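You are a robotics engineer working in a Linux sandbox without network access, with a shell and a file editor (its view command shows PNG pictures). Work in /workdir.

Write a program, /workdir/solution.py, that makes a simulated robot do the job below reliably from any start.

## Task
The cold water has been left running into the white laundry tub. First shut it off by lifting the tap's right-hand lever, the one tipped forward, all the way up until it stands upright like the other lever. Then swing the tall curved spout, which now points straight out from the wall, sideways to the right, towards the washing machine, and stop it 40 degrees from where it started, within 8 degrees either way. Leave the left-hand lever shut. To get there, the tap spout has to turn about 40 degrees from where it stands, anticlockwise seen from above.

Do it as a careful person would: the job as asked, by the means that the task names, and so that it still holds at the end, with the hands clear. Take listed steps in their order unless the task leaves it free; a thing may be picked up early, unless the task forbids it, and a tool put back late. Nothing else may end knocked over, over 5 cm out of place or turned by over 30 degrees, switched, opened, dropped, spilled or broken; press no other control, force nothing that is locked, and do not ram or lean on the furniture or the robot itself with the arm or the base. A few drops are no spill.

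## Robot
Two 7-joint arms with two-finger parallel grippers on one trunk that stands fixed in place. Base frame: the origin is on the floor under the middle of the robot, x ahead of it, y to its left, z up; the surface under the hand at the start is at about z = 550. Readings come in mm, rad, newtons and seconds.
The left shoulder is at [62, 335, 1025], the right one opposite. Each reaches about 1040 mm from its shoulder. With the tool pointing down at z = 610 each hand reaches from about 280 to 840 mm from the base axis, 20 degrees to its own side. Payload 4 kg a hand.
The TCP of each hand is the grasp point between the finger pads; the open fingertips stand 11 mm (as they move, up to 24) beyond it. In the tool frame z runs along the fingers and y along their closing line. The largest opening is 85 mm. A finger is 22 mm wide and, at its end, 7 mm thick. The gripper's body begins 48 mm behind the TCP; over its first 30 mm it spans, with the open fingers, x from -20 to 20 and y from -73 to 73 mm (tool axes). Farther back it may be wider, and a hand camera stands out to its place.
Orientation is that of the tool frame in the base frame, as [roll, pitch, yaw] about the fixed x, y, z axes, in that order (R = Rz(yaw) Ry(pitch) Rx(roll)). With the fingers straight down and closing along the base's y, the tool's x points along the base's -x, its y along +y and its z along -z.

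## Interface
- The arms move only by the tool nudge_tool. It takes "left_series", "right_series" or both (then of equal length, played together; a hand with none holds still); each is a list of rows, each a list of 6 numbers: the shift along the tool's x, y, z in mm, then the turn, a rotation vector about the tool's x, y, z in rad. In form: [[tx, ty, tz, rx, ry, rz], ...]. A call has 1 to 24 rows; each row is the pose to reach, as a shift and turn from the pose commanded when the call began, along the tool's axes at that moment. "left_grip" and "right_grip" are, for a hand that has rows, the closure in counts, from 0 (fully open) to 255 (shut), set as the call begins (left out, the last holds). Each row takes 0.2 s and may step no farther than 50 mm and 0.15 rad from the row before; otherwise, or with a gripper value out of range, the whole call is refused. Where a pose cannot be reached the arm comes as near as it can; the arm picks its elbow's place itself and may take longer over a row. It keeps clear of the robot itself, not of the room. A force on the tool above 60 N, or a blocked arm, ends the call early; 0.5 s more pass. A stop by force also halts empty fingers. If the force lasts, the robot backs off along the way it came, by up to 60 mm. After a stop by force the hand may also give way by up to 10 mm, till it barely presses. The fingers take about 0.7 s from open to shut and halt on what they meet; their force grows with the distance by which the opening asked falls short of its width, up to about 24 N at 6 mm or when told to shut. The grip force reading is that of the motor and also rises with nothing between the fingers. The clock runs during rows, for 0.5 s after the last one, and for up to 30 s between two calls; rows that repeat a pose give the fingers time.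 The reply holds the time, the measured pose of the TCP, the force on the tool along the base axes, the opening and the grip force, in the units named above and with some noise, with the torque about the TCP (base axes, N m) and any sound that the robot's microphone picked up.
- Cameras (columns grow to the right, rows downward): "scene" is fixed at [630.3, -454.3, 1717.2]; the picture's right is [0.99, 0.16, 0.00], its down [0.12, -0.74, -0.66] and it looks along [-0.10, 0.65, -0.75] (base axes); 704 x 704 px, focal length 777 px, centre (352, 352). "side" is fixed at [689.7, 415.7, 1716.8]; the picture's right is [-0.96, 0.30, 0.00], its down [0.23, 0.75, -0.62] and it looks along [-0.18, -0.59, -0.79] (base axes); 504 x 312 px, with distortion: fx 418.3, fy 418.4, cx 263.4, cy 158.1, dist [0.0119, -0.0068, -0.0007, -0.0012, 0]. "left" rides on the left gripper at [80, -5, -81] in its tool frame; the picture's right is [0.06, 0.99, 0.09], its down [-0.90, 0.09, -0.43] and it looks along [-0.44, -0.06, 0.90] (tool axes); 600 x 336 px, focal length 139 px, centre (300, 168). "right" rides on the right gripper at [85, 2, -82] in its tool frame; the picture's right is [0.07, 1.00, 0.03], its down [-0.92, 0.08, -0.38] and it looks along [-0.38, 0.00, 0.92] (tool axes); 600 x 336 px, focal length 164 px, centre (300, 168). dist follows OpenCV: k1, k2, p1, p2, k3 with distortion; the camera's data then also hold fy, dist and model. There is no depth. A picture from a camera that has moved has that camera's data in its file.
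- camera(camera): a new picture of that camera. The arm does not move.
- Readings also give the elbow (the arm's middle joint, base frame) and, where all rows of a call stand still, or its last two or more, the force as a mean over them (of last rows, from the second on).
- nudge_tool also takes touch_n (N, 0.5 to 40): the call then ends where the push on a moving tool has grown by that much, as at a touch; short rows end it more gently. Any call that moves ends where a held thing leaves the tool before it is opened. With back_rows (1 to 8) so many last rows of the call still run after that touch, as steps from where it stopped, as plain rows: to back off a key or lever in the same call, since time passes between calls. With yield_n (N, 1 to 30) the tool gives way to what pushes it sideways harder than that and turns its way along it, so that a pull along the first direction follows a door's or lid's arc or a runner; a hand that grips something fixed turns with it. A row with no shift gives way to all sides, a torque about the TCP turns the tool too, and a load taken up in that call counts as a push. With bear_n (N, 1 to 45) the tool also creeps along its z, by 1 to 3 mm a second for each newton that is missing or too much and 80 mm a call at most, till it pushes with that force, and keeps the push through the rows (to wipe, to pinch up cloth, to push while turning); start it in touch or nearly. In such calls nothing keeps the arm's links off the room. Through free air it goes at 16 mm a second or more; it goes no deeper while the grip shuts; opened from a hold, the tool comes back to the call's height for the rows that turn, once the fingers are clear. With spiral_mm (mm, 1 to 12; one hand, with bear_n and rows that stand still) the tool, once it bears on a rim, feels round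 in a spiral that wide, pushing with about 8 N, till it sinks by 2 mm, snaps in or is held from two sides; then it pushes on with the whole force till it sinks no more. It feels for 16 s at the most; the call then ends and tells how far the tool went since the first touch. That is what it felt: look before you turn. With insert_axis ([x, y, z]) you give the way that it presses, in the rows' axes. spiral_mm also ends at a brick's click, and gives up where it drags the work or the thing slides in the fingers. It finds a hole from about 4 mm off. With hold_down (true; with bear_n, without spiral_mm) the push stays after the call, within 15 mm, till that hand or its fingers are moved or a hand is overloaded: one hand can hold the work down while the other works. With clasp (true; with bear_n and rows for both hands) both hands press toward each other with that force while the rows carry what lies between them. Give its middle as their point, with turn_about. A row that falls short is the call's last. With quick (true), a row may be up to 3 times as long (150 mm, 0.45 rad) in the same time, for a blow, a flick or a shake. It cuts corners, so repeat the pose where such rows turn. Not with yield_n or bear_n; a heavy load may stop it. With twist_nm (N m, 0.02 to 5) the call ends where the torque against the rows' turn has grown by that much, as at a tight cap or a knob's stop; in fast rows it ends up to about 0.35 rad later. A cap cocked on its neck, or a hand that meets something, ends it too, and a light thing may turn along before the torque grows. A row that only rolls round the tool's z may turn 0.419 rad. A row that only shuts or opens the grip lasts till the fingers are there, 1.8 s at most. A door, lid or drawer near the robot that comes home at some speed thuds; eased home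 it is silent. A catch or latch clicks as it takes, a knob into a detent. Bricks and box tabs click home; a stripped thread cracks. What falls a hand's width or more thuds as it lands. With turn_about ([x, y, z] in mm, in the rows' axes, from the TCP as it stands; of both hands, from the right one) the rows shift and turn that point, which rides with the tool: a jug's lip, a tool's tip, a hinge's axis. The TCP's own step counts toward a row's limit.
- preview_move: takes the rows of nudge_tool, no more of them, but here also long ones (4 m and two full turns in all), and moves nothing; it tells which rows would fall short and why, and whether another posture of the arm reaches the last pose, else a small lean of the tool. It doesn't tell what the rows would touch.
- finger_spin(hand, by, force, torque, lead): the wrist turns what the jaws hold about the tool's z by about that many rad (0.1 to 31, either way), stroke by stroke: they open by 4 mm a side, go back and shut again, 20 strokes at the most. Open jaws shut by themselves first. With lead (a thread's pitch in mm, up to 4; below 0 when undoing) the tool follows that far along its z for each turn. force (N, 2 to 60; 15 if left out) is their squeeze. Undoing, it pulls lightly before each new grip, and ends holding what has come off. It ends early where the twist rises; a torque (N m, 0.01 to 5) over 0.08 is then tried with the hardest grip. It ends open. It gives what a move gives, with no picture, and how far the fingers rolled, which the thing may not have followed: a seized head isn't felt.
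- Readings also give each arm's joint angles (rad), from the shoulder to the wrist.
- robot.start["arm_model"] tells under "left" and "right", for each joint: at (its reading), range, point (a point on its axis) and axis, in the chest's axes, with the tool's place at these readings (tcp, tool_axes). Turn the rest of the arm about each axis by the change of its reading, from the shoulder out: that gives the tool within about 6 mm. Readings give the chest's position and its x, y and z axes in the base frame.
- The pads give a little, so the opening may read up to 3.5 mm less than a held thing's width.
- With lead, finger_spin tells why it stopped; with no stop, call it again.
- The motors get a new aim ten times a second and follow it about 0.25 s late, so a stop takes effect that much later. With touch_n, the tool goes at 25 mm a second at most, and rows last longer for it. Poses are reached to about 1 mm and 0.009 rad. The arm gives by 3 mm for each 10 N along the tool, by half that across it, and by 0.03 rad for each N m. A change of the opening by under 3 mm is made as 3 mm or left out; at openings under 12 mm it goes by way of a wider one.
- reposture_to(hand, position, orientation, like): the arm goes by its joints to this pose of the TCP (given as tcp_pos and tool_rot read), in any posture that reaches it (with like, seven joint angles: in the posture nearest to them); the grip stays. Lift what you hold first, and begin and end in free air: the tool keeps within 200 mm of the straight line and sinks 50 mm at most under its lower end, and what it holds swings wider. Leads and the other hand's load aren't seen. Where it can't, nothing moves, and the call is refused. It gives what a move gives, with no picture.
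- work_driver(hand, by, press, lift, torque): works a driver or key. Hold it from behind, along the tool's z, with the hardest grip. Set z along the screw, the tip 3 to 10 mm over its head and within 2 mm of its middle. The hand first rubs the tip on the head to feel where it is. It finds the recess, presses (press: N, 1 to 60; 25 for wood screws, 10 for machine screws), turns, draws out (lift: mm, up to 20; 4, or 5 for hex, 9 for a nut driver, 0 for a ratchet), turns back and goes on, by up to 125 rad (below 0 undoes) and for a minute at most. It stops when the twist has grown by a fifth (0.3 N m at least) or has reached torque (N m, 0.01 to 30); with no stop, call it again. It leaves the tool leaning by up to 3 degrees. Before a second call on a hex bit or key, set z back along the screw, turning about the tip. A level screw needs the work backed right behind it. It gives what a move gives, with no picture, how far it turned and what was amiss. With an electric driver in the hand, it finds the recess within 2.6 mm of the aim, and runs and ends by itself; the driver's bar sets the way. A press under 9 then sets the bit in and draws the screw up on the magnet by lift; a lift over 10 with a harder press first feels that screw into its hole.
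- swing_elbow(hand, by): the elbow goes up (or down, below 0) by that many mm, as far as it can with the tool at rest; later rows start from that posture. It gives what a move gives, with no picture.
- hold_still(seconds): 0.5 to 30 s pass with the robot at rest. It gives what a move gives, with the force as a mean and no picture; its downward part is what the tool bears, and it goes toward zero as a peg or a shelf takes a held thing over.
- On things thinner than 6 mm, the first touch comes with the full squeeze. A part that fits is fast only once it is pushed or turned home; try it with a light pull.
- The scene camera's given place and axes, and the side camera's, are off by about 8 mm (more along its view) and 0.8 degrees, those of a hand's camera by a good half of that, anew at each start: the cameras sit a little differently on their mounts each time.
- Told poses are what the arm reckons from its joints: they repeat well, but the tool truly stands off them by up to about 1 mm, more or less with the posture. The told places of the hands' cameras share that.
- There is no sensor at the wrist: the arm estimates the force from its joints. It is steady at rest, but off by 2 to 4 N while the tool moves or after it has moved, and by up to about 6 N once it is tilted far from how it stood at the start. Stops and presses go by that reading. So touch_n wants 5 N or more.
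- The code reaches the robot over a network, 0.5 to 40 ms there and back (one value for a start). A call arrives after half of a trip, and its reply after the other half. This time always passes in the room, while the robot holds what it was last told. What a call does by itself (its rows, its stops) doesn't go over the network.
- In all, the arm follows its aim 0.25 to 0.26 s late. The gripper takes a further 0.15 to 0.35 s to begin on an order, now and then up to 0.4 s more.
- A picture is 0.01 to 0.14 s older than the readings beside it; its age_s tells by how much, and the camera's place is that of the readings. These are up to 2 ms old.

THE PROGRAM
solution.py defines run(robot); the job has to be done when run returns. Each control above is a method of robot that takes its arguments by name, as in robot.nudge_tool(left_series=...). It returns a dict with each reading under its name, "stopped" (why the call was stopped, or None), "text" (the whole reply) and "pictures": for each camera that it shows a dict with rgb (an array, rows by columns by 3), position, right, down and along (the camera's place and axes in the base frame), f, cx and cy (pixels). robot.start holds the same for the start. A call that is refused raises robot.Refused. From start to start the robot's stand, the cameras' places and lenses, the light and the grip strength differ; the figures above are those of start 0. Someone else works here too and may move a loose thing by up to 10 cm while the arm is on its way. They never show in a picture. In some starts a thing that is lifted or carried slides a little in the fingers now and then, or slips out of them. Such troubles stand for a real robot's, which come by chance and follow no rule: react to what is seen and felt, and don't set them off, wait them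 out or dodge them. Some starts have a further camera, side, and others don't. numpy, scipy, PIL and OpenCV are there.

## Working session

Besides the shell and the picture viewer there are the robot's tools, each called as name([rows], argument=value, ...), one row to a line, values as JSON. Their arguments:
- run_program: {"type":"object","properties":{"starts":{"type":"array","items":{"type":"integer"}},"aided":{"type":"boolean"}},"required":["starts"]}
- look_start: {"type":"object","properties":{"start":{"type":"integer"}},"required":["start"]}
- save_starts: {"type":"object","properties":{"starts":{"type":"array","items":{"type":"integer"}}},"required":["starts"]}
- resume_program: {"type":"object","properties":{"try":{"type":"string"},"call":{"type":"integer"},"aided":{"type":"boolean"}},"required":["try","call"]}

Start 0 reads:
t: 0.0
left_tcp_pos: [353.4, 128.4, 1202.5]
left_tool_rot: [3.141, -0.002, -3.142]
left_force: [0.0, 0.0, 0.0]
left_torque: [0.0, 0.0, 0.0]
left_width: 85.0
left_grip_force: 0.1
left_joint angles: [0.438, 0.126, -0.194, 1.223, 0.024, 1.794, 2.517]
left_elbow: [109.0, 313.0, 1442.0]
right_tcp_pos: [348.6, -141.3, 1202.9]
right_tool_rot: [-3.141, 0.0, -3.142]
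right_force: [0.0, 0.0, 0.0]
right_torque: [0.0, 0.0, 0.0]
right_width: 85.0
right_grip_force: 0.0
right_joint angles: [0.555, 0.091, -0.023, 1.26, 0.003, 1.791, 2.564]
right_elbow: [95.1, -314.0, 1444.2]
chest position: [0.2, 0.1, 1024.8]
chest axes: [[1.0, -0.0001, 0.0], [0.0001, 1.0, 0.0], [0.0, 0.0, 1.0]]
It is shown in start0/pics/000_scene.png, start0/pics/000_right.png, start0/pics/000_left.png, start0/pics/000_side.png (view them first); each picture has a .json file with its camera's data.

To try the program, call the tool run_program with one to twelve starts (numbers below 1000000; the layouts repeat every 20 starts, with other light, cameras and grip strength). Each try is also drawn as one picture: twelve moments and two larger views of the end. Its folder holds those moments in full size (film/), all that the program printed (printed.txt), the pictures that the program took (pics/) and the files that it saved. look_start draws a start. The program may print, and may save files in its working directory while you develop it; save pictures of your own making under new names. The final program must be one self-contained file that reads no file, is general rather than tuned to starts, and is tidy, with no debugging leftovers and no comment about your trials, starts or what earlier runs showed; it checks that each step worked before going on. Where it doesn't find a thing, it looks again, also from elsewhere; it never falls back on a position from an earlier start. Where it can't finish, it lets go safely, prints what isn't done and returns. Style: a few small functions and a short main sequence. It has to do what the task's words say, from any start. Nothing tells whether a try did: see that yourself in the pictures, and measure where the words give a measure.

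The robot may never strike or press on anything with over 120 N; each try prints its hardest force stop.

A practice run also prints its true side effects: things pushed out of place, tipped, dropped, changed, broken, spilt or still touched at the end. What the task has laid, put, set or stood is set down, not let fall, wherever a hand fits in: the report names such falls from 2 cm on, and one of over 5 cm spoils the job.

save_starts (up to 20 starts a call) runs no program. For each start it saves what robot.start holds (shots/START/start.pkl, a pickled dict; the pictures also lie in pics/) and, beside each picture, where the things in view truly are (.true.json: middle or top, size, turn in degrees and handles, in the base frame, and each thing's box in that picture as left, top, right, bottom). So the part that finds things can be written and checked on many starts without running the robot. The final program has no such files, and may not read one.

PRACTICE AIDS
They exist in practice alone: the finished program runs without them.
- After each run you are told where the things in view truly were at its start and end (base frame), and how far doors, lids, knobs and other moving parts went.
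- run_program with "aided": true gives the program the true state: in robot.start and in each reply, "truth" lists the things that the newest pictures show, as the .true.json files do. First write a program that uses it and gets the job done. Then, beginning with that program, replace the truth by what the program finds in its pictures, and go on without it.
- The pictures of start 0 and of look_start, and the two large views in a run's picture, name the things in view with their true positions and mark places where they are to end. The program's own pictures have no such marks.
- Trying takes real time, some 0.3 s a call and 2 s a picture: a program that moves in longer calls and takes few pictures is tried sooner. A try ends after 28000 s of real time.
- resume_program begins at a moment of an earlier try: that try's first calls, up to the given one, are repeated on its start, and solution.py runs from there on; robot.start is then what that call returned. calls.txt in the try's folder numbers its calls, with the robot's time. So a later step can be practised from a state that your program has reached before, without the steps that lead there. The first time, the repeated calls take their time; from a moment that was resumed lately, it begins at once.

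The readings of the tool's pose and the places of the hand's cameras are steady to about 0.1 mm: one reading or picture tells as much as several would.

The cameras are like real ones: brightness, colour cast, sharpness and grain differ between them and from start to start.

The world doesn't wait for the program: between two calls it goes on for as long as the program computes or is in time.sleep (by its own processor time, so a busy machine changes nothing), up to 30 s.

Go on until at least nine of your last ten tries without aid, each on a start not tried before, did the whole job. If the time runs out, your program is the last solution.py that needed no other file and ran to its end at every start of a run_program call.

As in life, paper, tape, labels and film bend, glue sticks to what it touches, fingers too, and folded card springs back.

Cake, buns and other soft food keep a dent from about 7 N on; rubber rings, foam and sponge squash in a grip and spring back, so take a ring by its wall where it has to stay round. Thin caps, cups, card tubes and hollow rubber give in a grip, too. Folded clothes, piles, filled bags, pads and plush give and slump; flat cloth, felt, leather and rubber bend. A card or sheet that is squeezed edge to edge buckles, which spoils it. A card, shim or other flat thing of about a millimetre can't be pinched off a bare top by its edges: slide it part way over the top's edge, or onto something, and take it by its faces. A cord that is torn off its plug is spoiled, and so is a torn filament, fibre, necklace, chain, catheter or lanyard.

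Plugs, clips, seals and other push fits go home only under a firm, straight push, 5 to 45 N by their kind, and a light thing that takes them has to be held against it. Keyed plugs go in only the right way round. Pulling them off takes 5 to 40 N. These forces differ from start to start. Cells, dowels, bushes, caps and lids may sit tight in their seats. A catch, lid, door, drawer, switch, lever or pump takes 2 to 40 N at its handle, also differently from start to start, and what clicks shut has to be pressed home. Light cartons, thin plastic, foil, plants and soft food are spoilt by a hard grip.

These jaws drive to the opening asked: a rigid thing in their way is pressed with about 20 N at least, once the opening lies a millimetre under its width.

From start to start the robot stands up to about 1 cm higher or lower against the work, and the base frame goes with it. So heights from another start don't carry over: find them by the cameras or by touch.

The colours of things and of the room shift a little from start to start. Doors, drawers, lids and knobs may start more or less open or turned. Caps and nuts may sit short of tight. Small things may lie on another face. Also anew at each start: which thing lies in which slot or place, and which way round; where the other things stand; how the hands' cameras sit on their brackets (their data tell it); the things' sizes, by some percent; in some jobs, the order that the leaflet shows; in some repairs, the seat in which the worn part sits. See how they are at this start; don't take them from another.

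```bash
cd /workdir; ls -laR . | head -50; cat start0/pics/*.json
```

```text
.:
total 16
drwxr-xr-x  4 agent agent 4096 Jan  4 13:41 .
drwxr-xr-x 22 root  root  4096 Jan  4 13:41 ..
drwxr-xr-x  2 agent agent 4096 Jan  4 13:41 pics
drwxr-xr-x  3 agent agent 4096 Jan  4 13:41 start0

./pics:
total 8
drwxr-xr-x 2 agent agent 4096 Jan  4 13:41 .
drwxr-xr-x 4 agent agent 4096 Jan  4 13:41 ..

./start0:
total 12
drwxr-xr-x 3 agent agent 4096 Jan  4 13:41 .
drwxr-xr-x 4 agent agent 4096 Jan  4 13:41 ..
drwxr-xr-x 2 agent agent 4096 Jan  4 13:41 pics

./start0/pics:
total 1452
drwxr-xr-x 2 agent agent   4096 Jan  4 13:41 .
drwxr-xr-x 3 agent agent   4096 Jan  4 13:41 ..
-rw-r--r-- 1 agent agent    197 Jan  1  1970 000_left.json
-rw-r--r-- 1 agent agent 315090 Jan  1  1970 000_left.png
-rw-r--r-- 1 agent agent    196 Jan  1  1970 000_right.json
-rw-r--r-- 1 agent agent 260949 Jan  1  1970 000_right.png
-rw-r--r-- 1 agent agent    195 Jan  1  1970 000_scene.json
-rw-r--r-- 1 agent agent 675195 Jan  1  1970 000_scene.png
-rw-r--r-- 1 agent agent    274 Jan  1  1970 000_side.json
-rw-r--r-- 1 agent agent 208804 Jan  1  1970 000_side.png
{"position": [273.8, 123.8, 1282.7], "right": [-0.0598, 0.9939, -0.0923], "down": [0.8988, 0.0939, 0.4283], "along": [0.4343, -0.0574, -0.899], "f": 139.3, "cx": 300.0, "cy": 168.0, "age_s": 0.029}{"position": [263.7, -140.6, 1285.1], "right": [-0.0696, 0.997, -0.0323], "down": [0.92, 0.0767, 0.3843], "along": [0.3856, -0.0029, -0.9227], "f": 163.9, "cx": 300.0, "cy": 168.0, "age_s": 0.015}{"position": [630.3, -454.3, 1717.2], "right": [0.9874, 0.1583, 0.0], "down": [0.119, -0.7421, -0.6596], "along": [-0.1044, 0.6513, -0.7516], "f": 777.4, "cx": 352.0, "cy": 352.0, "age_s": 0.027}{"position": [689.7, 415.7, 1716.8], "right": [-0.9552, 0.296, 0.0],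 "down": [0.233, 0.7518, -0.6168], "along": [-0.1826, -0.5891, -0.7871], "f": 418.3, "cx": 263.4, "cy": 158.1, "fy": 418.4, "dist": [0.0119, -0.0068, -0.0007, -0.0012, 0], "model": "radial", "age_s": 0.037}
```

View /workdir/start0/pics/000_scene.png

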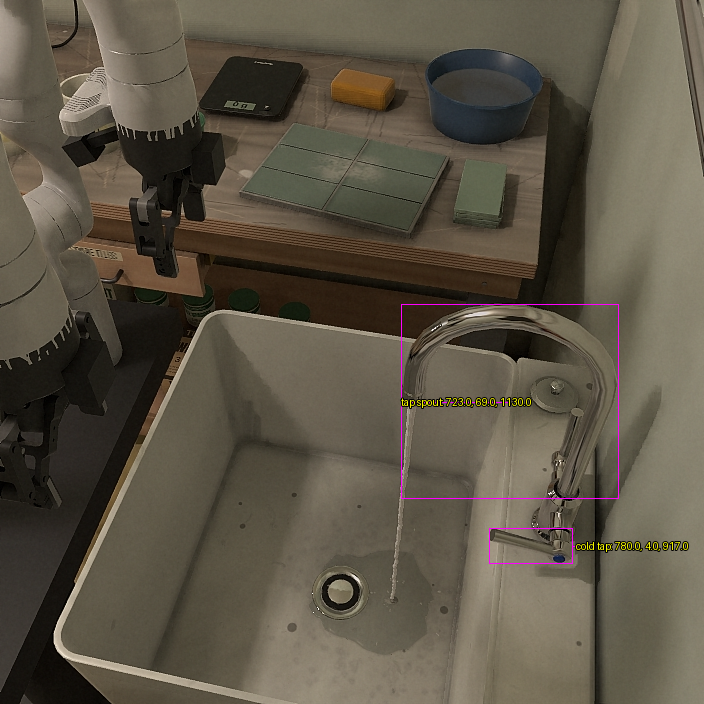

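View /workdir/start0/pics/000_right.png

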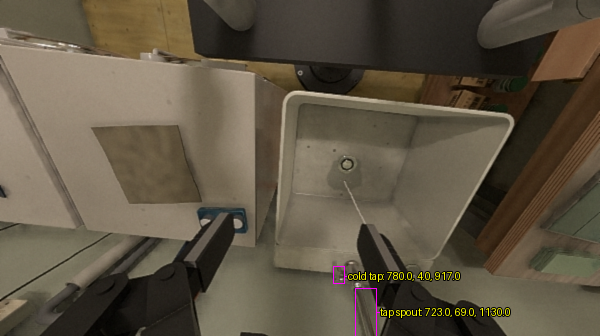

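View /workdir/start0/pics/000_left.png

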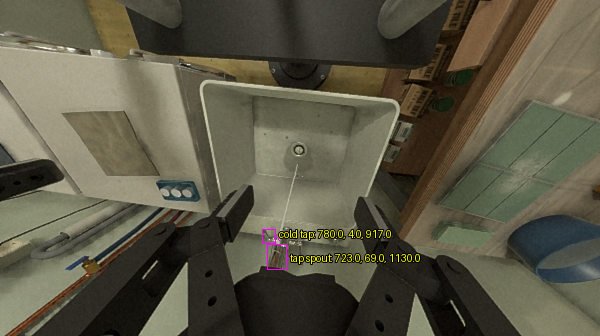

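View /workdir/start0/pics/000_side.png

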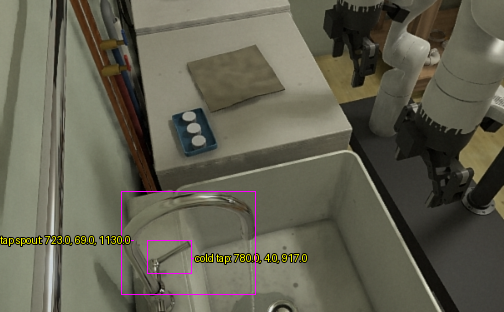

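save_starts(starts=[0,1,2,3,4,5,6,7,8,9,10,11,12,13,14,15,16,17,18,19])

```text
shots/0: start.pkl, pics/000_scene.true.json, pics/000_right.true.json, pics/000_left.true.json, pics/000_side.true.json
shots/1: start.pkl, pics/000_scene.true.json, pics/000_right.true.json, pics/000_left.true.json, pics/000_side.true.json
shots/2: start.pkl, pics/000_scene.true.json, pics/000_right.true.json, pics/000_left.true.json, pics/000_side.true.json
shots/3: start.pkl, pics/000_scene.true.json, pics/000_right.true.json, pics/000_left.true.json, pics/000_side.true.json
shots/4: start.pkl, pics/000_scene.true.json, pics/000_right.true.json, pics/000_left.true.json, pics/000_side.true.json
shots/5: start.pkl, pics/000_scene.true.json, pics/000_right.true.json, pics/000_left.true.json, pics/000_side.true.json
shots/6: start.pkl, pics/000_scene.true.json, pics/000_right.true.json, pics/000_left.true.json, pics/000_side.true.json
shots/7: start.pkl, pics/000_scene.true.json, pics/000_right.true.json, pics/000_left.true.json, pics/000_side.true.json
shots/8: start.pkl, pics/000_scene.true.json, pics/000_right.true.json, pics/000_left.true.json, pics/000_side.true.json
shots/9: start.pkl, pics/000_scene.true.json, pics/000_right.true.json, pics/000_left.true.json, pics/000_side.true.json
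shots/10: start.pkl, pics/000_scene.true.json, pics/000_right.true.json, pics/000_left.true.json, pics/000_side.true.json
shots/11: start.pkl, pics/000_scene.true.json, pics/000_right.true.json, pics/000_left.true.json, pics/000_side.true.json
shots/12: start.pkl, pics/000_scene.true.json, pics/000_right.true.json, pics/000_left.true.json, pics/000_side.true.json
shots/13: start.pkl, pics/000_scene.true.json, pics/000_right.true.json, pics/000_left.true.json, pics/000_side.true.json
shots/14: start.pkl, pics/000_scene.true.json, pics/000_right.true.json, pics/000_left.true.json, pics/000_side.true.json
shots/15: start.pkl, pics/000_scene.true.json, pics/000_right.true.json, pics/000_left.true.json, pics/000_side.true.json
shots/16: start.pkl, pics/000_scene.true.json, pics/000_right.true.json, pics/000_left.true.json, pics/000_side.true.json
shots/17: start.pkl, pics/000_scene.true.json, pics/000_right.true.json, pics/000_left.true.json, pics/000_side.true.json
shots/18: start.pkl, pics/000_scene.true.json, pics/000_right.true.json, pics/000_left.true.json, pics/000_side.true.json
shots/19: start.pkl, pics/000_scene.true.json, pics/000_right.true.json, pics/000_left.true.json, pics/000_side.true.json
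```

```bash
cd /workdir; ls shots/0/pics; cat shots/0/pics/000_scene.true.json; echo; cat shots/0/pics/000_side.true.json; echo; python3 -c "
import pickle,json
d=pickle.load(open('shots/0/start.pkl','rb'))
for k,v in d.items():
    if k!='pictures': print(k,v)
for k,v in d['pictures'].items(): print(k,{a:(b if a!='rgb' else b.shape) for a,b in v.items()})
for i in range(20):
    print(i,open(f'shots/{i}/pics/000_scene.true.json').read())
"; nproc; python3 -c "import cv2,scipy;print(cv2.__version__,scipy.__version__)"; pip list 2>/dev/null
```

```text
000_left.json
000_left.png
000_left.true.json
000_right.json
000_right.png
000_right.true.json
000_scene.json
000_scene.png
000_scene.true.json
000_side.json
000_side.png
000_side.true.json
{"time_s": 0.0, "things": [{"name": "cold tap", "centre": [780.0, 4.0, 917.0], "handles": [[738.0, -3.0, 932.0]], "moves": "turns", "axis": [-0.03, -1.0, 0.0], "pivot": [800.0, 26.0, 910.0], "now": 70.0, "shut_open": [0.0, 85.0], "box": [489, 528, 572, 563]}, {"name": "tap spout", "centre": [723.0, 69.0, 1130.0], "handles": [[611.0, 73.0, 1093.0]], "moves": "turns", "axis": [0.0, 0.0, 1.0], "pivot": [801.0, 67.0, 950.0], "now": 0.0, "shut_open": [0.0, 60.0], "box": [401, 304, 618, 498]}]}
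{"time_s": 0.0, "things": [{"name": "cold tap", "centre": [780.0, 4.0, 917.0], "handles": [[738.0, -3.0, 932.0]], "moves": "turns", "axis": [-0.03, -1.0, 0.0], "pivot": [800.0, 26.0, 910.0], "now": 70.0, "shut_open": [0.0, 85.0], "box": [147, 240, 191, 273]}, {"name": "tap spout", "centre": [723.0, 69.0, 1130.0], "handles": [[611.0, 73.0, 1093.0]], "moves": "turns", "axis": [0.0, 0.0, 1.0], "pivot": [801.0, 67.0, 950.0], "now": 0.0, "shut_open": [0.0, 60.0], "box": [121, 191, 255, 294]}]}
stopped None
text t: 0.0
left_tcp_pos: [353.4, 128.4, 1202.5]
left_tool_rot: [3.141, -0.002, -3.142]
left_force: [0.0, 0.0, 0.0]
left_torque: [0.0, 0.0, 0.0]
left_width: 85.0
left_grip_force: 0.1
left_joint angles: [0.438, 0.126, -0.194, 1.223, 0.024, 1.794, 2.517]
left_elbow: [109.0, 313.0, 1442.0]
right_tcp_pos: [348.6, -141.3, 1202.9]
right_tool_rot: [-3.141, 0.0, -3.142]
right_force: [0.0, 0.0, 0.0]
right_torque: [0.0, 0.0, 0.0]
right_width: 85.0
right_grip_force: 0.0
right_joint angles: [0.555, 0.091, -0.023, 1.26, 0.003, 1.791, 2.564]
right_elbow: [95.1, -314.0, 1444.2]
chest position: [0.2, 0.1, 1024.8]
chest axes: [[1.0, -0.0001, 0.0], [0.0001, 1.0, 0.0], [0.0, 0.0, 1.0]]
t 0.0
left_tcp_pos [353.4, 128.4, 1202.5]
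left_tool_rot [3.141, -0.002, -3.142]
left_force [0.0, 0.0, 0.0]
left_torque [0.0, 0.0, 0.0]
left_width 85.0
left_grip_force 0.1
left_joint angles [0.438, 0.126, -0.194, 1.223, 0.024, 1.794, 2.517]
left_elbow [109.0, 313.0, 1442.0]
right_tcp_pos [348.6, -141.3, 1202.9]
right_tool_rot [-3.141, 0.0, -3.142]
right_force [0.0, 0.0, 0.0]
right_torque [0.0, 0.0, 0.0]
right_width 85.0
right_grip_force 0.0
right_joint angles [0.555, 0.091, -0.023, 1.26, 0.003, 1.791, 2.564]
right_elbow [95.1, -314.0, 1444.2]
chest position [0.2, 0.1, 1024.8]
chest axes [[1.0, -0.0001, 0.0], [0.0001, 1.0, 0.0], [0.0, 0.0, 1.0]]
arm_model {'left': {'at': [0.43808, 0.12601, -0.19356, 1.22417, 0.02443, 1.79472, 2.51729], 'range': [[-3.05433, 3.05433], [-2.19911, 2.19911], [-3.05433, 3.05433], [0.03491, 2.53073], [-3.05433, 3.05433], [-2.04204, 2.04204], [-3.05433, 3.05433]], 'point': [[60.0, 330.0, -128.4], [62.3, 334.9, 0.0], [88.9, 329.4, 208.7], [109.1, 313.0, 417.6], [270.3, 189.0, 463.8], [354.0, 128.4, 487.2], [353.7, 128.4, 319.7]], 'axis': [[0.0, 0.0, -1.0], [0.4242, 0.9056, 0.0], [0.1139, -0.0534, 0.9921], [0.5891, 0.8077, -0.0242], [0.7911, -0.5704, 0.2209], [0.5849, 0.8111, -0.0003], [-0.001, 0.0004, -1.0]], 'slides': [False, False, False, False, False, False, False], 'tcp': [353.6, 128.4, 177.7], 'tool_axes': [[-1.0, 0.0005, 0.001], [0.0005, 1.0, 0.0004], [-0.001, 0.0004, -1.0]]}, 'right': {'at': [0.55589, 0.09146, -0.02304, 1.25978, 0.00279, 1.79036, 2.56424], 'range': [[-3.05433, 3.05433], [-2.19911, 2.19911], [-3.05433, 3.05433], [0.03491, 2.53073], [-3.05433, 3.05433], [-2.04204, 2.04204], [-3.05433, 3.05433]], 'point': [[60.0, -330.0, -128.4], [62.8, -334.6, 0.0], [82.5, -329.8, 209.5], [95.4, -314.4, 419.0], [262.2, -197.8, 464.4], [348.7, -141.2, 487.5], [348.7, -141.1, 320.0]], 'axis':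 [[0.0, 0.0, 1.0], [-0.5277, 0.8495, 0.0], [-0.0776, -0.0482, -0.9958], [-0.547, 0.8371, 0.0021], [-0.8173, -0.5335, -0.2178], [-0.5465, 0.8375, -0.0006], [-0.0004, 0.0005, 1.0]], 'slides': [False, False, False, False, False, False, False], 'tcp': [348.7, -141.2, 178.0], 'tool_axes': [[-1.0, -0.0008, -0.0004], [-0.0008, 1.0, -0.0005], [0.0004, -0.0005, -1.0]]}}
scene {'position': array([ 630.3, -454.3, 1717.2]), 'right': array([0.9874, 0.1583, 0.    ]), 'down': array([ 0.119 , -0.7421, -0.6596]), 'along': array([-0.1044,  0.6513, -0.7516]), 'f': 777.4, 'cx': 352.0, 'cy': 352.0, 'age_s': 0.027, 'rgb': (704, 704, 3)}
right {'position': array([ 263.7, -140.6, 1285.1]), 'right': array([-0.0696,  0.997 , -0.0323]), 'down': array([0.92  , 0.0767, 0.3843]), 'along': array([ 0.3856, -0.0029, -0.9227]), 'f': 163.9, 'cx': 300.0, 'cy': 168.0, 'age_s': 0.015, 'rgb': (336, 600, 3)}
left {'position': array([ 273.8,  123.8, 1282.7]), 'right': array([-0.0598,  0.9939, -0.0923]), 'down': array([0.8988, 0.0939, 0.4283]), 'along': array([ 0.4343, -0.0574, -0.899 ]), 'f': 139.3, 'cx': 300.0, 'cy': 168.0, 'age_s': 0.029, 'rgb': (336, 600, 3)}
side {'position': array([ 689.7,  415.7, 1716.8]), 'right': array([-0.9552,  0.296 ,  0.    ]), 'down': array([ 0.233 ,  0.7518, -0.6168]), 'along': array([-0.1826, -0.5891, -0.7871]), 'f': 418.3, 'cx': 263.4, 'cy': 158.1, 'fy': 418.4, 'dist': array([ 0.0119, -0.0068, -0.0007, -0.0012,  0.    ]), 'model': 'radial', 'age_s': 0.037, 'rgb': (312, 504, 3)}
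0 {"time_s": 0.0, "things": [{"name": "cold tap", "centre": [780.0, 4.0, 917.0], "handles": [[738.0, -3.0, 932.0]], "moves": "turns", "axis": [-0.03, -1.0, 0.0], "pivot": [800.0, 26.0, 910.0], "now": 70.0, "shut_open": [0.0, 85.0], "box": [489, 528, 572, 563]}, {"name": "tap spout", "centre": [723.0, 69.0, 1130.0], "handles": [[611.0, 73.0, 1093.0]], "moves": "turns", "axis": [0.0, 0.0, 1.0], "pivot": [801.0, 67.0, 950.0], "now": 0.0, "shut_open": [0.0, 60.0], "box": [401, 304, 618, 498]}]}
1 {"time_s": 0.0, "things": [{"name": "cold tap", "centre": [861.0, 48.0, 913.0], "handles": [[818.0, 44.0, 928.0]], "moves": "turns", "axis": [-0.1, -0.99, 0.0], "pivot": [882.0, 68.0, 906.0], "now": 70.0, "shut_open": [0.0, 85.0], "box": [126, 479, 196, 521]}, {"name": "tap spout", "centre": [809.0, 117.0, 1126.0], "handles": [[697.0, 129.0, 1089.0]], "moves": "turns", "axis": [0.0, 0.0, 1.0], "pivot": [886.0, 109.0, 946.0], "now": 0.0, "shut_open": [0.0, 60.0], "box": [72, 376, 279, 546]}]}
2 {"time_s": 0.0, "things": [{"name": "cold tap", "centre": [819.0, 2.0, 911.0], "handles": [[777.0, -8.0, 926.0]], "moves": "turns", "axis": [0.04, -1.0, 0.0], "pivot": [837.0, 26.0, 904.0], "now": 70.0, "shut_open": [0.0, 85.0], "box": [108, 522, 201, 563]}, {"name": "tap spout", "centre": [757.0, 63.0, 1124.0], "handles": [[645.0, 58.0, 1087.0]], "moves": "turns", "axis": [0.0, 0.0, 1.0], "pivot": [835.0, 67.0, 944.0], "now": 0.0, "shut_open": [0.0, 60.0], "box": [38, 377, 295, 588]}]}
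3 {"time_s": 0.0, "things": [{"name": "cold tap", "centre": [826.0, 80.0, 926.0], "handles": [[785.0, 68.0, 942.0]], "moves": "turns", "axis": [0.09, -1.0, 0.0], "pivot": [843.0, 105.0, 920.0], "now": 70.0, "shut_open": [0.0, 85.0], "box": [145, 475, 215, 519]}, {"name": "tap spout", "centre": [762.0, 138.0, 1139.0], "handles": [[650.0, 128.0, 1102.0]], "moves": "turns", "axis": [0.0, 0.0, 1.0], "pivot": [839.0, 146.0, 960.0], "now": 0.0, "shut_open": [0.0, 60.0], "box": [95, 386, 303, 548]}]}
4 {"time_s": 0.0, "things": [{"name": "cold tap", "centre": [865.0, -60.0, 917.0], "handles": [[822.0, -65.0, 932.0]], "moves": "turns", "axis": [-0.09, -1.0, 0.0], "pivot": [886.0, -39.0, 910.0], "now": 70.0, "shut_open": [0.0, 85.0], "box": [498, 478, 570, 508]}, {"name": "tap spout", "centre": [812.0, 9.0, 1130.0], "handles": [[700.0, 19.0, 1093.0]], "moves": "turns", "axis": [0.0, 0.0, 1.0], "pivot": [889.0, 2.0, 950.0], "now": 0.0, "shut_open": [0.0, 60.0], "box": [425, 290, 618, 453]}]}
5 {"time_s": 0.0, "things": [{"name": "cold tap", "centre": [807.0, -141.0, 918.0], "handles": [[764.0, -144.0, 933.0]], "moves": "turns", "axis": [-0.12, -0.99, 0.0], "pivot": [829.0, -121.0, 911.0], "now": 70.0, "shut_open": [0.0, 85.0], "box": [503, 524, 590, 566]}, {"name": "tap spout", "centre": [756.0, -71.0, 1131.0], "handles": [[645.0, -57.0, 1094.0]], "moves": "turns", "axis": [0.0, 0.0, 1.0], "pivot": [834.0, -80.0, 951.0], "now": 0.0, "shut_open": [0.0, 60.0], "box": [418, 281, 641, 499]}]}
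6 {"time_s": 0.0, "things": [{"name": "cold tap", "centre": [801.0, 67.0, 911.0], "handles": [[760.0, 58.0, 927.0]], "moves": "turns", "axis": [0.02, -1.0, 0.0], "pivot": [820.0, 90.0, 904.0], "now": 70.0, "shut_open": [0.0, 85.0], "box": [487, 503, 564, 546]}, {"name": "tap spout", "centre": [741.0, 129.0, 1124.0], "handles": [[629.0, 127.0, 1088.0]], "moves": "turns", "axis": [0.0, 0.0, 1.0], "pivot": [819.0, 131.0, 944.0], "now": 0.0, "shut_open": [0.0, 60.0], "box": [424, 296, 623, 488]}]}
7 {"time_s": 0.0, "things": [{"name": "cold tap", "centre": [809.0, -50.0, 915.0], "handles": [[767.0, -58.0, 930.0]], "moves": "turns", "axis": [-0.02, -1.0, 0.0], "pivot": [828.0, -28.0, 908.0], "now": 70.0, "shut_open": [0.0, 85.0], "box": [477, 511, 556, 559]}, {"name": "tap spout", "centre": [751.0, 15.0, 1127.0], "handles": [[639.0, 17.0, 1091.0]], "moves": "turns", "axis": [0.0, 0.0, 1.0], "pivot": [829.0, 13.0, 948.0], "now": 0.0, "shut_open": [0.0, 60.0], "box": [327, 261, 542, 477]}]}
8 {"time_s": 0.0, "things": [{"name": "cold tap", "centre": [854.0, 89.0, 923.0], "handles": [[813.0, 77.0, 938.0]], "moves": "turns", "axis": [0.07, -1.0, 0.0], "pivot": [872.0, 113.0, 916.0], "now": 70.0, "shut_open": [0.0, 85.0], "box": [109, 532, 203, 574]}, {"name": "tap spout", "centre": [791.0, 148.0, 1136.0], "handles": [[680.0, 140.0, 1099.0]], "moves": "turns", "axis": [0.0, 0.0, 1.0], "pivot": [869.0, 153.0, 956.0], "now": 0.0, "shut_open": [0.0, 60.0], "box": [43, 361, 296, 593]}]}
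9 {"time_s": 0.0, "things": [{"name": "cold tap", "centre": [836.0, -27.0, 918.0], "handles": [[795.0, -36.0, 934.0]], "moves": "turns", "axis": [0.01, -1.0, 0.0], "pivot": [855.0, -4.0, 912.0], "now": 70.0, "shut_open": [0.0, 85.0], "box": [445, 495, 507, 546]}, {"name": "tap spout", "centre": [777.0, 36.0, 1131.0], "handles": [[665.0, 34.0, 1094.0]], "moves": "turns", "axis": [0.0, 0.0, 1.0], "pivot": [855.0, 37.0, 952.0], "now": 0.0, "shut_open": [0.0, 60.0], "box": [299, 258, 476, 468]}]}
10 {"time_s": 0.0, "things": [{"name": "cold tap", "centre": [843.0, -7.0, 925.0], "handles": [[800.0, -13.0, 941.0]], "moves": "turns", "axis": [-0.06, -1.0, 0.0], "pivot": [863.0, 14.0, 918.0], "now": 70.0, "shut_open": [0.0, 85.0], "box": [451, 495, 509, 521]}, {"name": "tap spout", "centre": [788.0, 60.0, 1138.0], "handles": [[676.0, 66.0, 1101.0]], "moves": "turns", "axis": [0.0, 0.0, 1.0], "pivot": [866.0, 55.0, 958.0], "now": 0.0, "shut_open": [0.0, 60.0], "box": [346, 296, 492, 472]}]}
11 {"time_s": 0.0, "things": [{"name": "cold tap", "centre": [824.0, 120.0, 908.0], "handles": [[783.0, 108.0, 923.0]], "moves": "turns", "axis": [0.08, -1.0, 0.0], "pivot": [842.0, 144.0, 901.0], "now": 70.0, "shut_open": [0.0, 85.0], "box": [519, 536, 604, 574]}, {"name": "tap spout", "centre": [761.0, 179.0, 1121.0], "handles": [[649.0, 170.0, 1084.0]], "moves": "turns", "axis": [0.0, 0.0, 1.0], "pivot": [839.0, 185.0, 941.0], "now": 0.0, "shut_open": [0.0, 60.0], "box": [377, 268, 597, 501]}]}
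12 {"time_s": 0.0, "things": [{"name": "cold tap", "centre": [867.0, 62.0, 925.0], "handles": [[826.0, 50.0, 941.0]], "moves": "turns", "axis": [0.1, -1.0, 0.0], "pivot": [884.0, 87.0, 918.0], "now": 70.0, "shut_open": [0.0, 85.0], "box": [506, 449, 572, 479]}, {"name": "tap spout", "centre": [802.0, 120.0, 1138.0], "handles": [[691.0, 109.0, 1101.0]], "moves": "turns", "axis": [0.0, 0.0, 1.0], "pivot": [880.0, 127.0, 958.0], "now": 0.0, "shut_open": [0.0, 60.0], "box": [409, 273, 595, 421]}]}
13 {"time_s": 0.0, "things": [{"name": "cold tap", "centre": [853.0, -11.0, 924.0], "handles": [[811.0, -18.0, 940.0]], "moves": "turns", "axis": [-0.02, -1.0, 0.0], "pivot": [873.0, 11.0, 917.0], "now": 70.0, "shut_open": [0.0, 85.0], "box": [110, 545, 200, 578]}, {"name": "tap spout", "centre": [796.0, 54.0, 1137.0], "handles": [[684.0, 56.0, 1100.0]], "moves": "turns", "axis": [0.0, 0.0, 1.0], "pivot": [874.0, 52.0, 957.0], "now": 0.0, "shut_open": [0.0, 60.0], "box": [42, 323, 240, 574]}]}
14 {"time_s": 0.0, "things": [{"name": "cold tap", "centre": [833.0, 43.0, 925.0], "handles": [[792.0, 32.0, 940.0]], "moves": "turns", "axis": [0.06, -1.0, 0.0], "pivot": [851.0, 67.0, 918.0], "now": 70.0, "shut_open": [0.0, 85.0], "box": [121, 540, 213, 573]}, {"name": "tap spout", "centre": [771.0, 103.0, 1137.0], "handles": [[659.0, 96.0, 1101.0]], "moves": "turns", "axis": [0.0, 0.0, 1.0], "pivot": [848.0, 108.0, 958.0], "now": 0.0, "shut_open": [0.0, 60.0], "box": [54, 328, 264, 574]}]}
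15 {"time_s": 0.0, "things": [{"name": "cold tap", "centre": [831.0, 82.0, 919.0], "handles": [[790.0, 72.0, 934.0]], "moves": "turns", "axis": [0.06, -1.0, 0.0], "pivot": [849.0, 106.0, 912.0], "now": 70.0, "shut_open": [0.0, 85.0], "box": [521, 519, 599, 552]}, {"name": "tap spout", "centre": [769.0, 143.0, 1131.0], "handles": [[657.0, 136.0, 1095.0]], "moves": "turns", "axis": [0.0, 0.0, 1.0], "pivot": [847.0, 147.0, 952.0], "now": 0.0, "shut_open": [0.0, 60.0], "box": [403, 278, 604, 487]}]}
16 {"time_s": 0.0, "things": [{"name": "cold tap", "centre": [871.0, 74.0, 913.0], "handles": [[830.0, 61.0, 929.0]], "moves": "turns", "axis": [0.1, -0.99, 0.0], "pivot": [887.0, 99.0, 906.0], "now": 70.0, "shut_open": [0.0, 85.0], "box": [126, 471, 197, 507]}, {"name": "tap spout", "centre": [806.0, 131.0, 1126.0], "handles": [[694.0, 120.0, 1090.0]], "moves": "turns", "axis": [0.0, 0.0, 1.0], "pivot": [883.0, 139.0, 946.0], "now": 0.0, "shut_open": [0.0, 60.0], "box": [67, 382, 272, 532]}]}
17 {"time_s": 0.0, "things": [{"name": "cold tap", "centre": [860.0, 5.0, 909.0], "handles": [[818.0, -3.0, 924.0]], "moves": "turns", "axis": [-0.01, -1.0, 0.0], "pivot": [880.0, 27.0, 902.0], "now": 70.0, "shut_open": [0.0, 85.0], "box": [508, 556, 596, 593]}, {"name": "tap spout", "centre": [802.0, 69.0, 1122.0], "handles": [[690.0, 71.0, 1085.0]], "moves": "turns", "axis": [0.0, 0.0, 1.0], "pivot": [880.0, 68.0, 942.0], "now": 0.0, "shut_open": [0.0, 60.0], "box": [363, 270, 578, 521]}]}
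18 {"time_s": 0.0, "things": [{"name": "cold tap", "centre": [842.0, 47.0, 919.0], "handles": [[801.0, 36.0, 934.0]], "moves": "turns", "axis": [0.06, -1.0, 0.0], "pivot": [860.0, 71.0, 912.0], "now": 70.0, "shut_open": [0.0, 85.0], "box": [120, 486, 199, 529]}, {"name": "tap spout", "centre": [780.0, 107.0, 1131.0], "handles": [[668.0, 100.0, 1095.0]], "moves": "turns", "axis": [0.0, 0.0, 1.0], "pivot": [857.0, 112.0, 952.0], "now": 0.0, "shut_open": [0.0, 60.0], "box": [64, 365, 289, 554]}]}
19 {"time_s": 0.0, "things": [{"name": "cold tap", "centre": [833.0, 36.0, 927.0], "handles": [[792.0, 25.0, 942.0]], "moves": "turns", "axis": [0.06, -1.0, 0.0], "pivot": [851.0, 60.0, 920.0], "now": 70.0, "shut_open": [0.0, 85.0], "box": [476, 487, 538, 526]}, {"name": "tap spout", "centre": [770.0, 96.0, 1140.0], "handles": [[659.0, 89.0, 1103.0]], "moves": "turns", "axis": [0.0, 0.0, 1.0], "pivot": [848.0, 101.0, 960.0], "now": 0.0, "shut_open": [0.0, 60.0], "box": [331, 221, 506, 459]}]}
2
4.12.0 1.16.1
```

```bash
cd /workdir; cat > mont.py <<'E'
import pickle,numpy as np,cv2
ims=[]
for i in range(20):
    d=pickle.load(open(f'shots/{i}/start.pkl','rb'))
    print(i,[ (k,v['rgb'].shape[:2],v['f'],np.round(v['position']).tolist(), 'dist' in v) for k,v in d['pictures'].items()], d['left_tcp_pos'],d['right_tcp_pos'])
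    im=d['pictures']['scene']['rgb'][:,:,::-1].copy()
    im=cv2.resize(im,(500,500),interpolation=cv2.INTER_AREA)
    cv2.putText(im,str(i),(10,30),0,1,(0,255,255),2)
    ims.append(im)
cv2.imwrite('pics/m0.png',np.vstack([np.hstack(ims[r*4:r*4+4]) for r in range(3)]))
cv2.imwrite('pics/m1.png',np.vstack([np.hstack(ims[r*4:r*4+4]) for r in range(3,5)]))
E
python3 mont.py
```

```text
0 [('scene', (704, 704), 777.4, [630.0, -454.0, 1717.0], False), ('right', (336, 600), 163.9, [264.0, -141.0, 1285.0], False), ('left', (336, 600), 139.3, [274.0, 124.0, 1283.0], False), ('side', (312, 504), 418.3, [690.0, 416.0, 1717.0], True)] [353.4, 128.4, 1202.5] [348.6, -141.3, 1202.9]
1 [('scene', (704, 704), 647.5, [693.0, 584.0, 1659.0], False), ('right', (336, 600), 141.0, [283.0, -116.0, 1274.0], False), ('left', (336, 600), 168.3, [243.0, 190.0, 1274.0], False), ('side', (312, 504), 431.0, [138.0, -686.0, 1897.0], True)] [322.1, 195.2, 1198.7] [358.7, -113.2, 1198.8]
2 [('scene', (704, 704), 880.3, [490.0, 502.0, 1672.0], False), ('right', (336, 600), 164.5, [260.0, -150.0, 1314.0], False), ('left', (336, 600), 141.0, [271.0, 117.0, 1275.0], False), ('side', (312, 504), 414.2, [298.0, -435.0, 1672.0], True)] [356.2, 121.0, 1196.8] [342.7, -154.5, 1237.2]
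3 [('scene', (704, 704), 680.4, [592.0, 546.0, 1720.0], False), ('right', (336, 600), 154.9, [269.0, -136.0, 1296.0], False), ('left', (336, 600), 139.1, [243.0, 200.0, 1318.0], False), ('side', (312, 504), 422.5, [775.0, -404.0, 1720.0], True)] [319.5, 198.7, 1238.3] [348.9, -140.9, 1212.9]
4 [('scene', (704, 704), 690.0, [668.0, -483.0, 1757.0], False), ('right', (336, 600), 136.0, [265.0, -149.0, 1285.0], False), ('left', (336, 600), 149.3, [270.0, 127.0, 1283.0], False), ('side', (312, 504), 402.0, [360.0, 405.0, 1705.0], True)] [355.2, 122.8, 1203.1] [343.0, -154.5, 1203.1]
5 [('scene', (704, 704), 728.7, [660.0, -610.0, 1651.0], False), ('right', (336, 600), 151.5, [251.0, -178.0, 1283.0], False), ('left', (336, 600), 165.9, [282.0, 101.0, 1284.0], False), ('side', (312, 504), 406.0, [517.0, 465.0, 1652.0], True)] [363.9, 94.9, 1203.1] [329.7, -180.7, 1203.9]
6 [('scene', (704, 704), 725.2, [751.0, -408.0, 1730.0], False), ('right', (336, 600), 164.6, [267.0, -150.0, 1277.0], False), ('left', (336, 600), 150.3, [271.0, 143.0, 1277.0], False), ('side', (312, 504), 422.5, [583.0, 478.0, 1708.0], True)] [347.5, 145.1, 1197.8] [345.9, -148.5, 1197.3]
7 [('scene', (704, 704), 967.1, [367.0, -506.0, 1649.0], False), ('right', (336, 600), 136.3, [272.0, -140.0, 1278.0], False), ('left', (336, 600), 164.1, [276.0, 114.0, 1276.0], False), ('side', (312, 504), 435.3, [77.0, 530.0, 1928.0], True)] [357.8, 116.4, 1201.2] [346.9, -145.0, 1200.7]
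8 [('scene', (704, 704), 884.7, [495.0, 619.0, 1625.0], False), ('right', (336, 600), 151.6, [276.0, -111.0, 1289.0], False), ('left', (336, 600), 161.5, [258.0, 165.0, 1286.0], False), ('side', (312, 504), 426.7, [520.0, -430.0, 1731.0], True)] [339.4, 162.1, 1208.8] [358.5, -114.1, 1209.3]
9 [('scene', (704, 704), 967.1, [264.0, -464.0, 1637.0], False), ('right', (336, 600), 159.3, [263.0, -159.0, 1283.0], False), ('left', (336, 600), 142.4, [259.0, 148.0, 1287.0], False), ('side', (312, 504), 406.0, [508.0, 548.0, 1651.0], True)] [345.0, 150.2, 1204.9] [340.4, -159.9, 1204.6]
10 [('scene', (704, 704), 967.1, [116.0, -846.0, 1696.0], False), ('right', (336, 600), 141.3, [274.0, -140.0, 1289.0], False), ('left', (336, 600), 139.5, [257.0, 160.0, 1289.0], False), ('side', (312, 504), 418.3, [423.0, 632.0, 1522.0], True)] [340.7, 160.0, 1211.6] [348.0, -144.9, 1211.9]
11 [('scene', (704, 704), 961.2, [471.0, -510.0, 1594.0], False), ('right', (336, 600), 142.5, [291.0, -87.0, 1272.0], False), ('left', (336, 600), 135.6, [239.0, 188.0, 1276.0], False), ('side', (312, 504), 426.7, [481.0, 648.0, 1603.0], True)] [324.9, 189.3, 1193.9] [367.2, -84.9, 1194.2]
12 [('scene', (704, 704), 718.9, [567.0, -399.0, 1756.0], False), ('right', (336, 600), 165.8, [283.0, -104.0, 1314.0], False), ('left', (336, 600), 157.9, [258.0, 165.0, 1314.0], False), ('side', (312, 504), 422.5, [663.0, 513.0, 1756.0], True)] [336.3, 170.0, 1239.0] [360.2, -108.4, 1232.8]
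13 [('scene', (704, 704), 967.1, [255.0, 536.0, 1553.0], False), ('right', (336, 600), 166.0, [274.0, -135.0, 1288.0], False), ('left', (336, 600), 135.5, [267.0, 146.0, 1287.0], False), ('side', (312, 504), 426.7, [423.0, -916.0, 1742.0], True)] [347.6, 143.3, 1209.9] [351.9, -133.1, 1210.4]
14 [('scene', (704, 704), 967.1, [247.0, 545.0, 1585.0], False), ('right', (336, 600), 149.0, [281.0, -97.0, 1324.0], False), ('left', (336, 600), 151.0, [259.0, 171.0, 1289.0], False), ('side', (312, 504), 431.0, [273.0, -469.0, 1585.0], True)] [338.7, 164.8, 1210.9] [362.5, -100.7, 1243.1]
15 [('scene', (704, 704), 811.3, [514.0, -536.0, 1602.0], False), ('right', (336, 600), 151.9, [280.0, -113.0, 1287.0], False), ('left', (336, 600), 164.7, [241.0, 199.0, 1314.0], False), ('side', (312, 504), 426.7, [419.0, 687.0, 1526.0], True)] [320.2, 196.7, 1234.2] [359.8, -109.3, 1204.9]
16 [('scene', (704, 704), 709.5, [528.0, 532.0, 1752.0], False), ('right', (336, 600), 159.6, [283.0, -82.0, 1279.0], False), ('left', (336, 600), 156.7, [240.0, 197.0, 1277.0], False), ('side', (312, 504), 410.1, [695.0, -368.0, 1752.0], True)] [323.0, 193.3, 1199.4] [366.6, -83.7, 1199.9]
17 [('scene', (704, 704), 967.1, [432.0, -673.0, 1502.0], False), ('right', (336, 600), 137.0, [262.0, -165.0, 1271.0], False), ('left', (336, 600), 150.7, [274.0, 121.0, 1273.0], False), ('side', (312, 504), 426.7, [277.0, 557.0, 1502.0], True)] [355.3, 122.3, 1195.0] [336.4, -168.5, 1195.2]
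18 [('scene', (704, 704), 730.4, [572.0, 558.0, 1668.0], False), ('right', (336, 600), 144.1, [270.0, -140.0, 1285.0], False), ('left', (336, 600), 146.1, [266.0, 137.0, 1285.0], False), ('side', (312, 504), 422.5, [420.0, -496.0, 1668.0], True)] [348.1, 142.4, 1204.8] [348.7, -142.6, 1205.5]
19 [('scene', (704, 704), 967.1, [207.0, -495.0, 1525.0], False), ('right', (336, 600), 136.0, [267.0, -150.0, 1295.0], False), ('left', (336, 600), 156.1, [248.0, 184.0, 1292.0], False), ('side', (312, 504), 426.7, [251.0, 595.0, 1525.0], True)] [325.5, 188.7, 1213.3] [345.0, -149.2, 1214.0]
```

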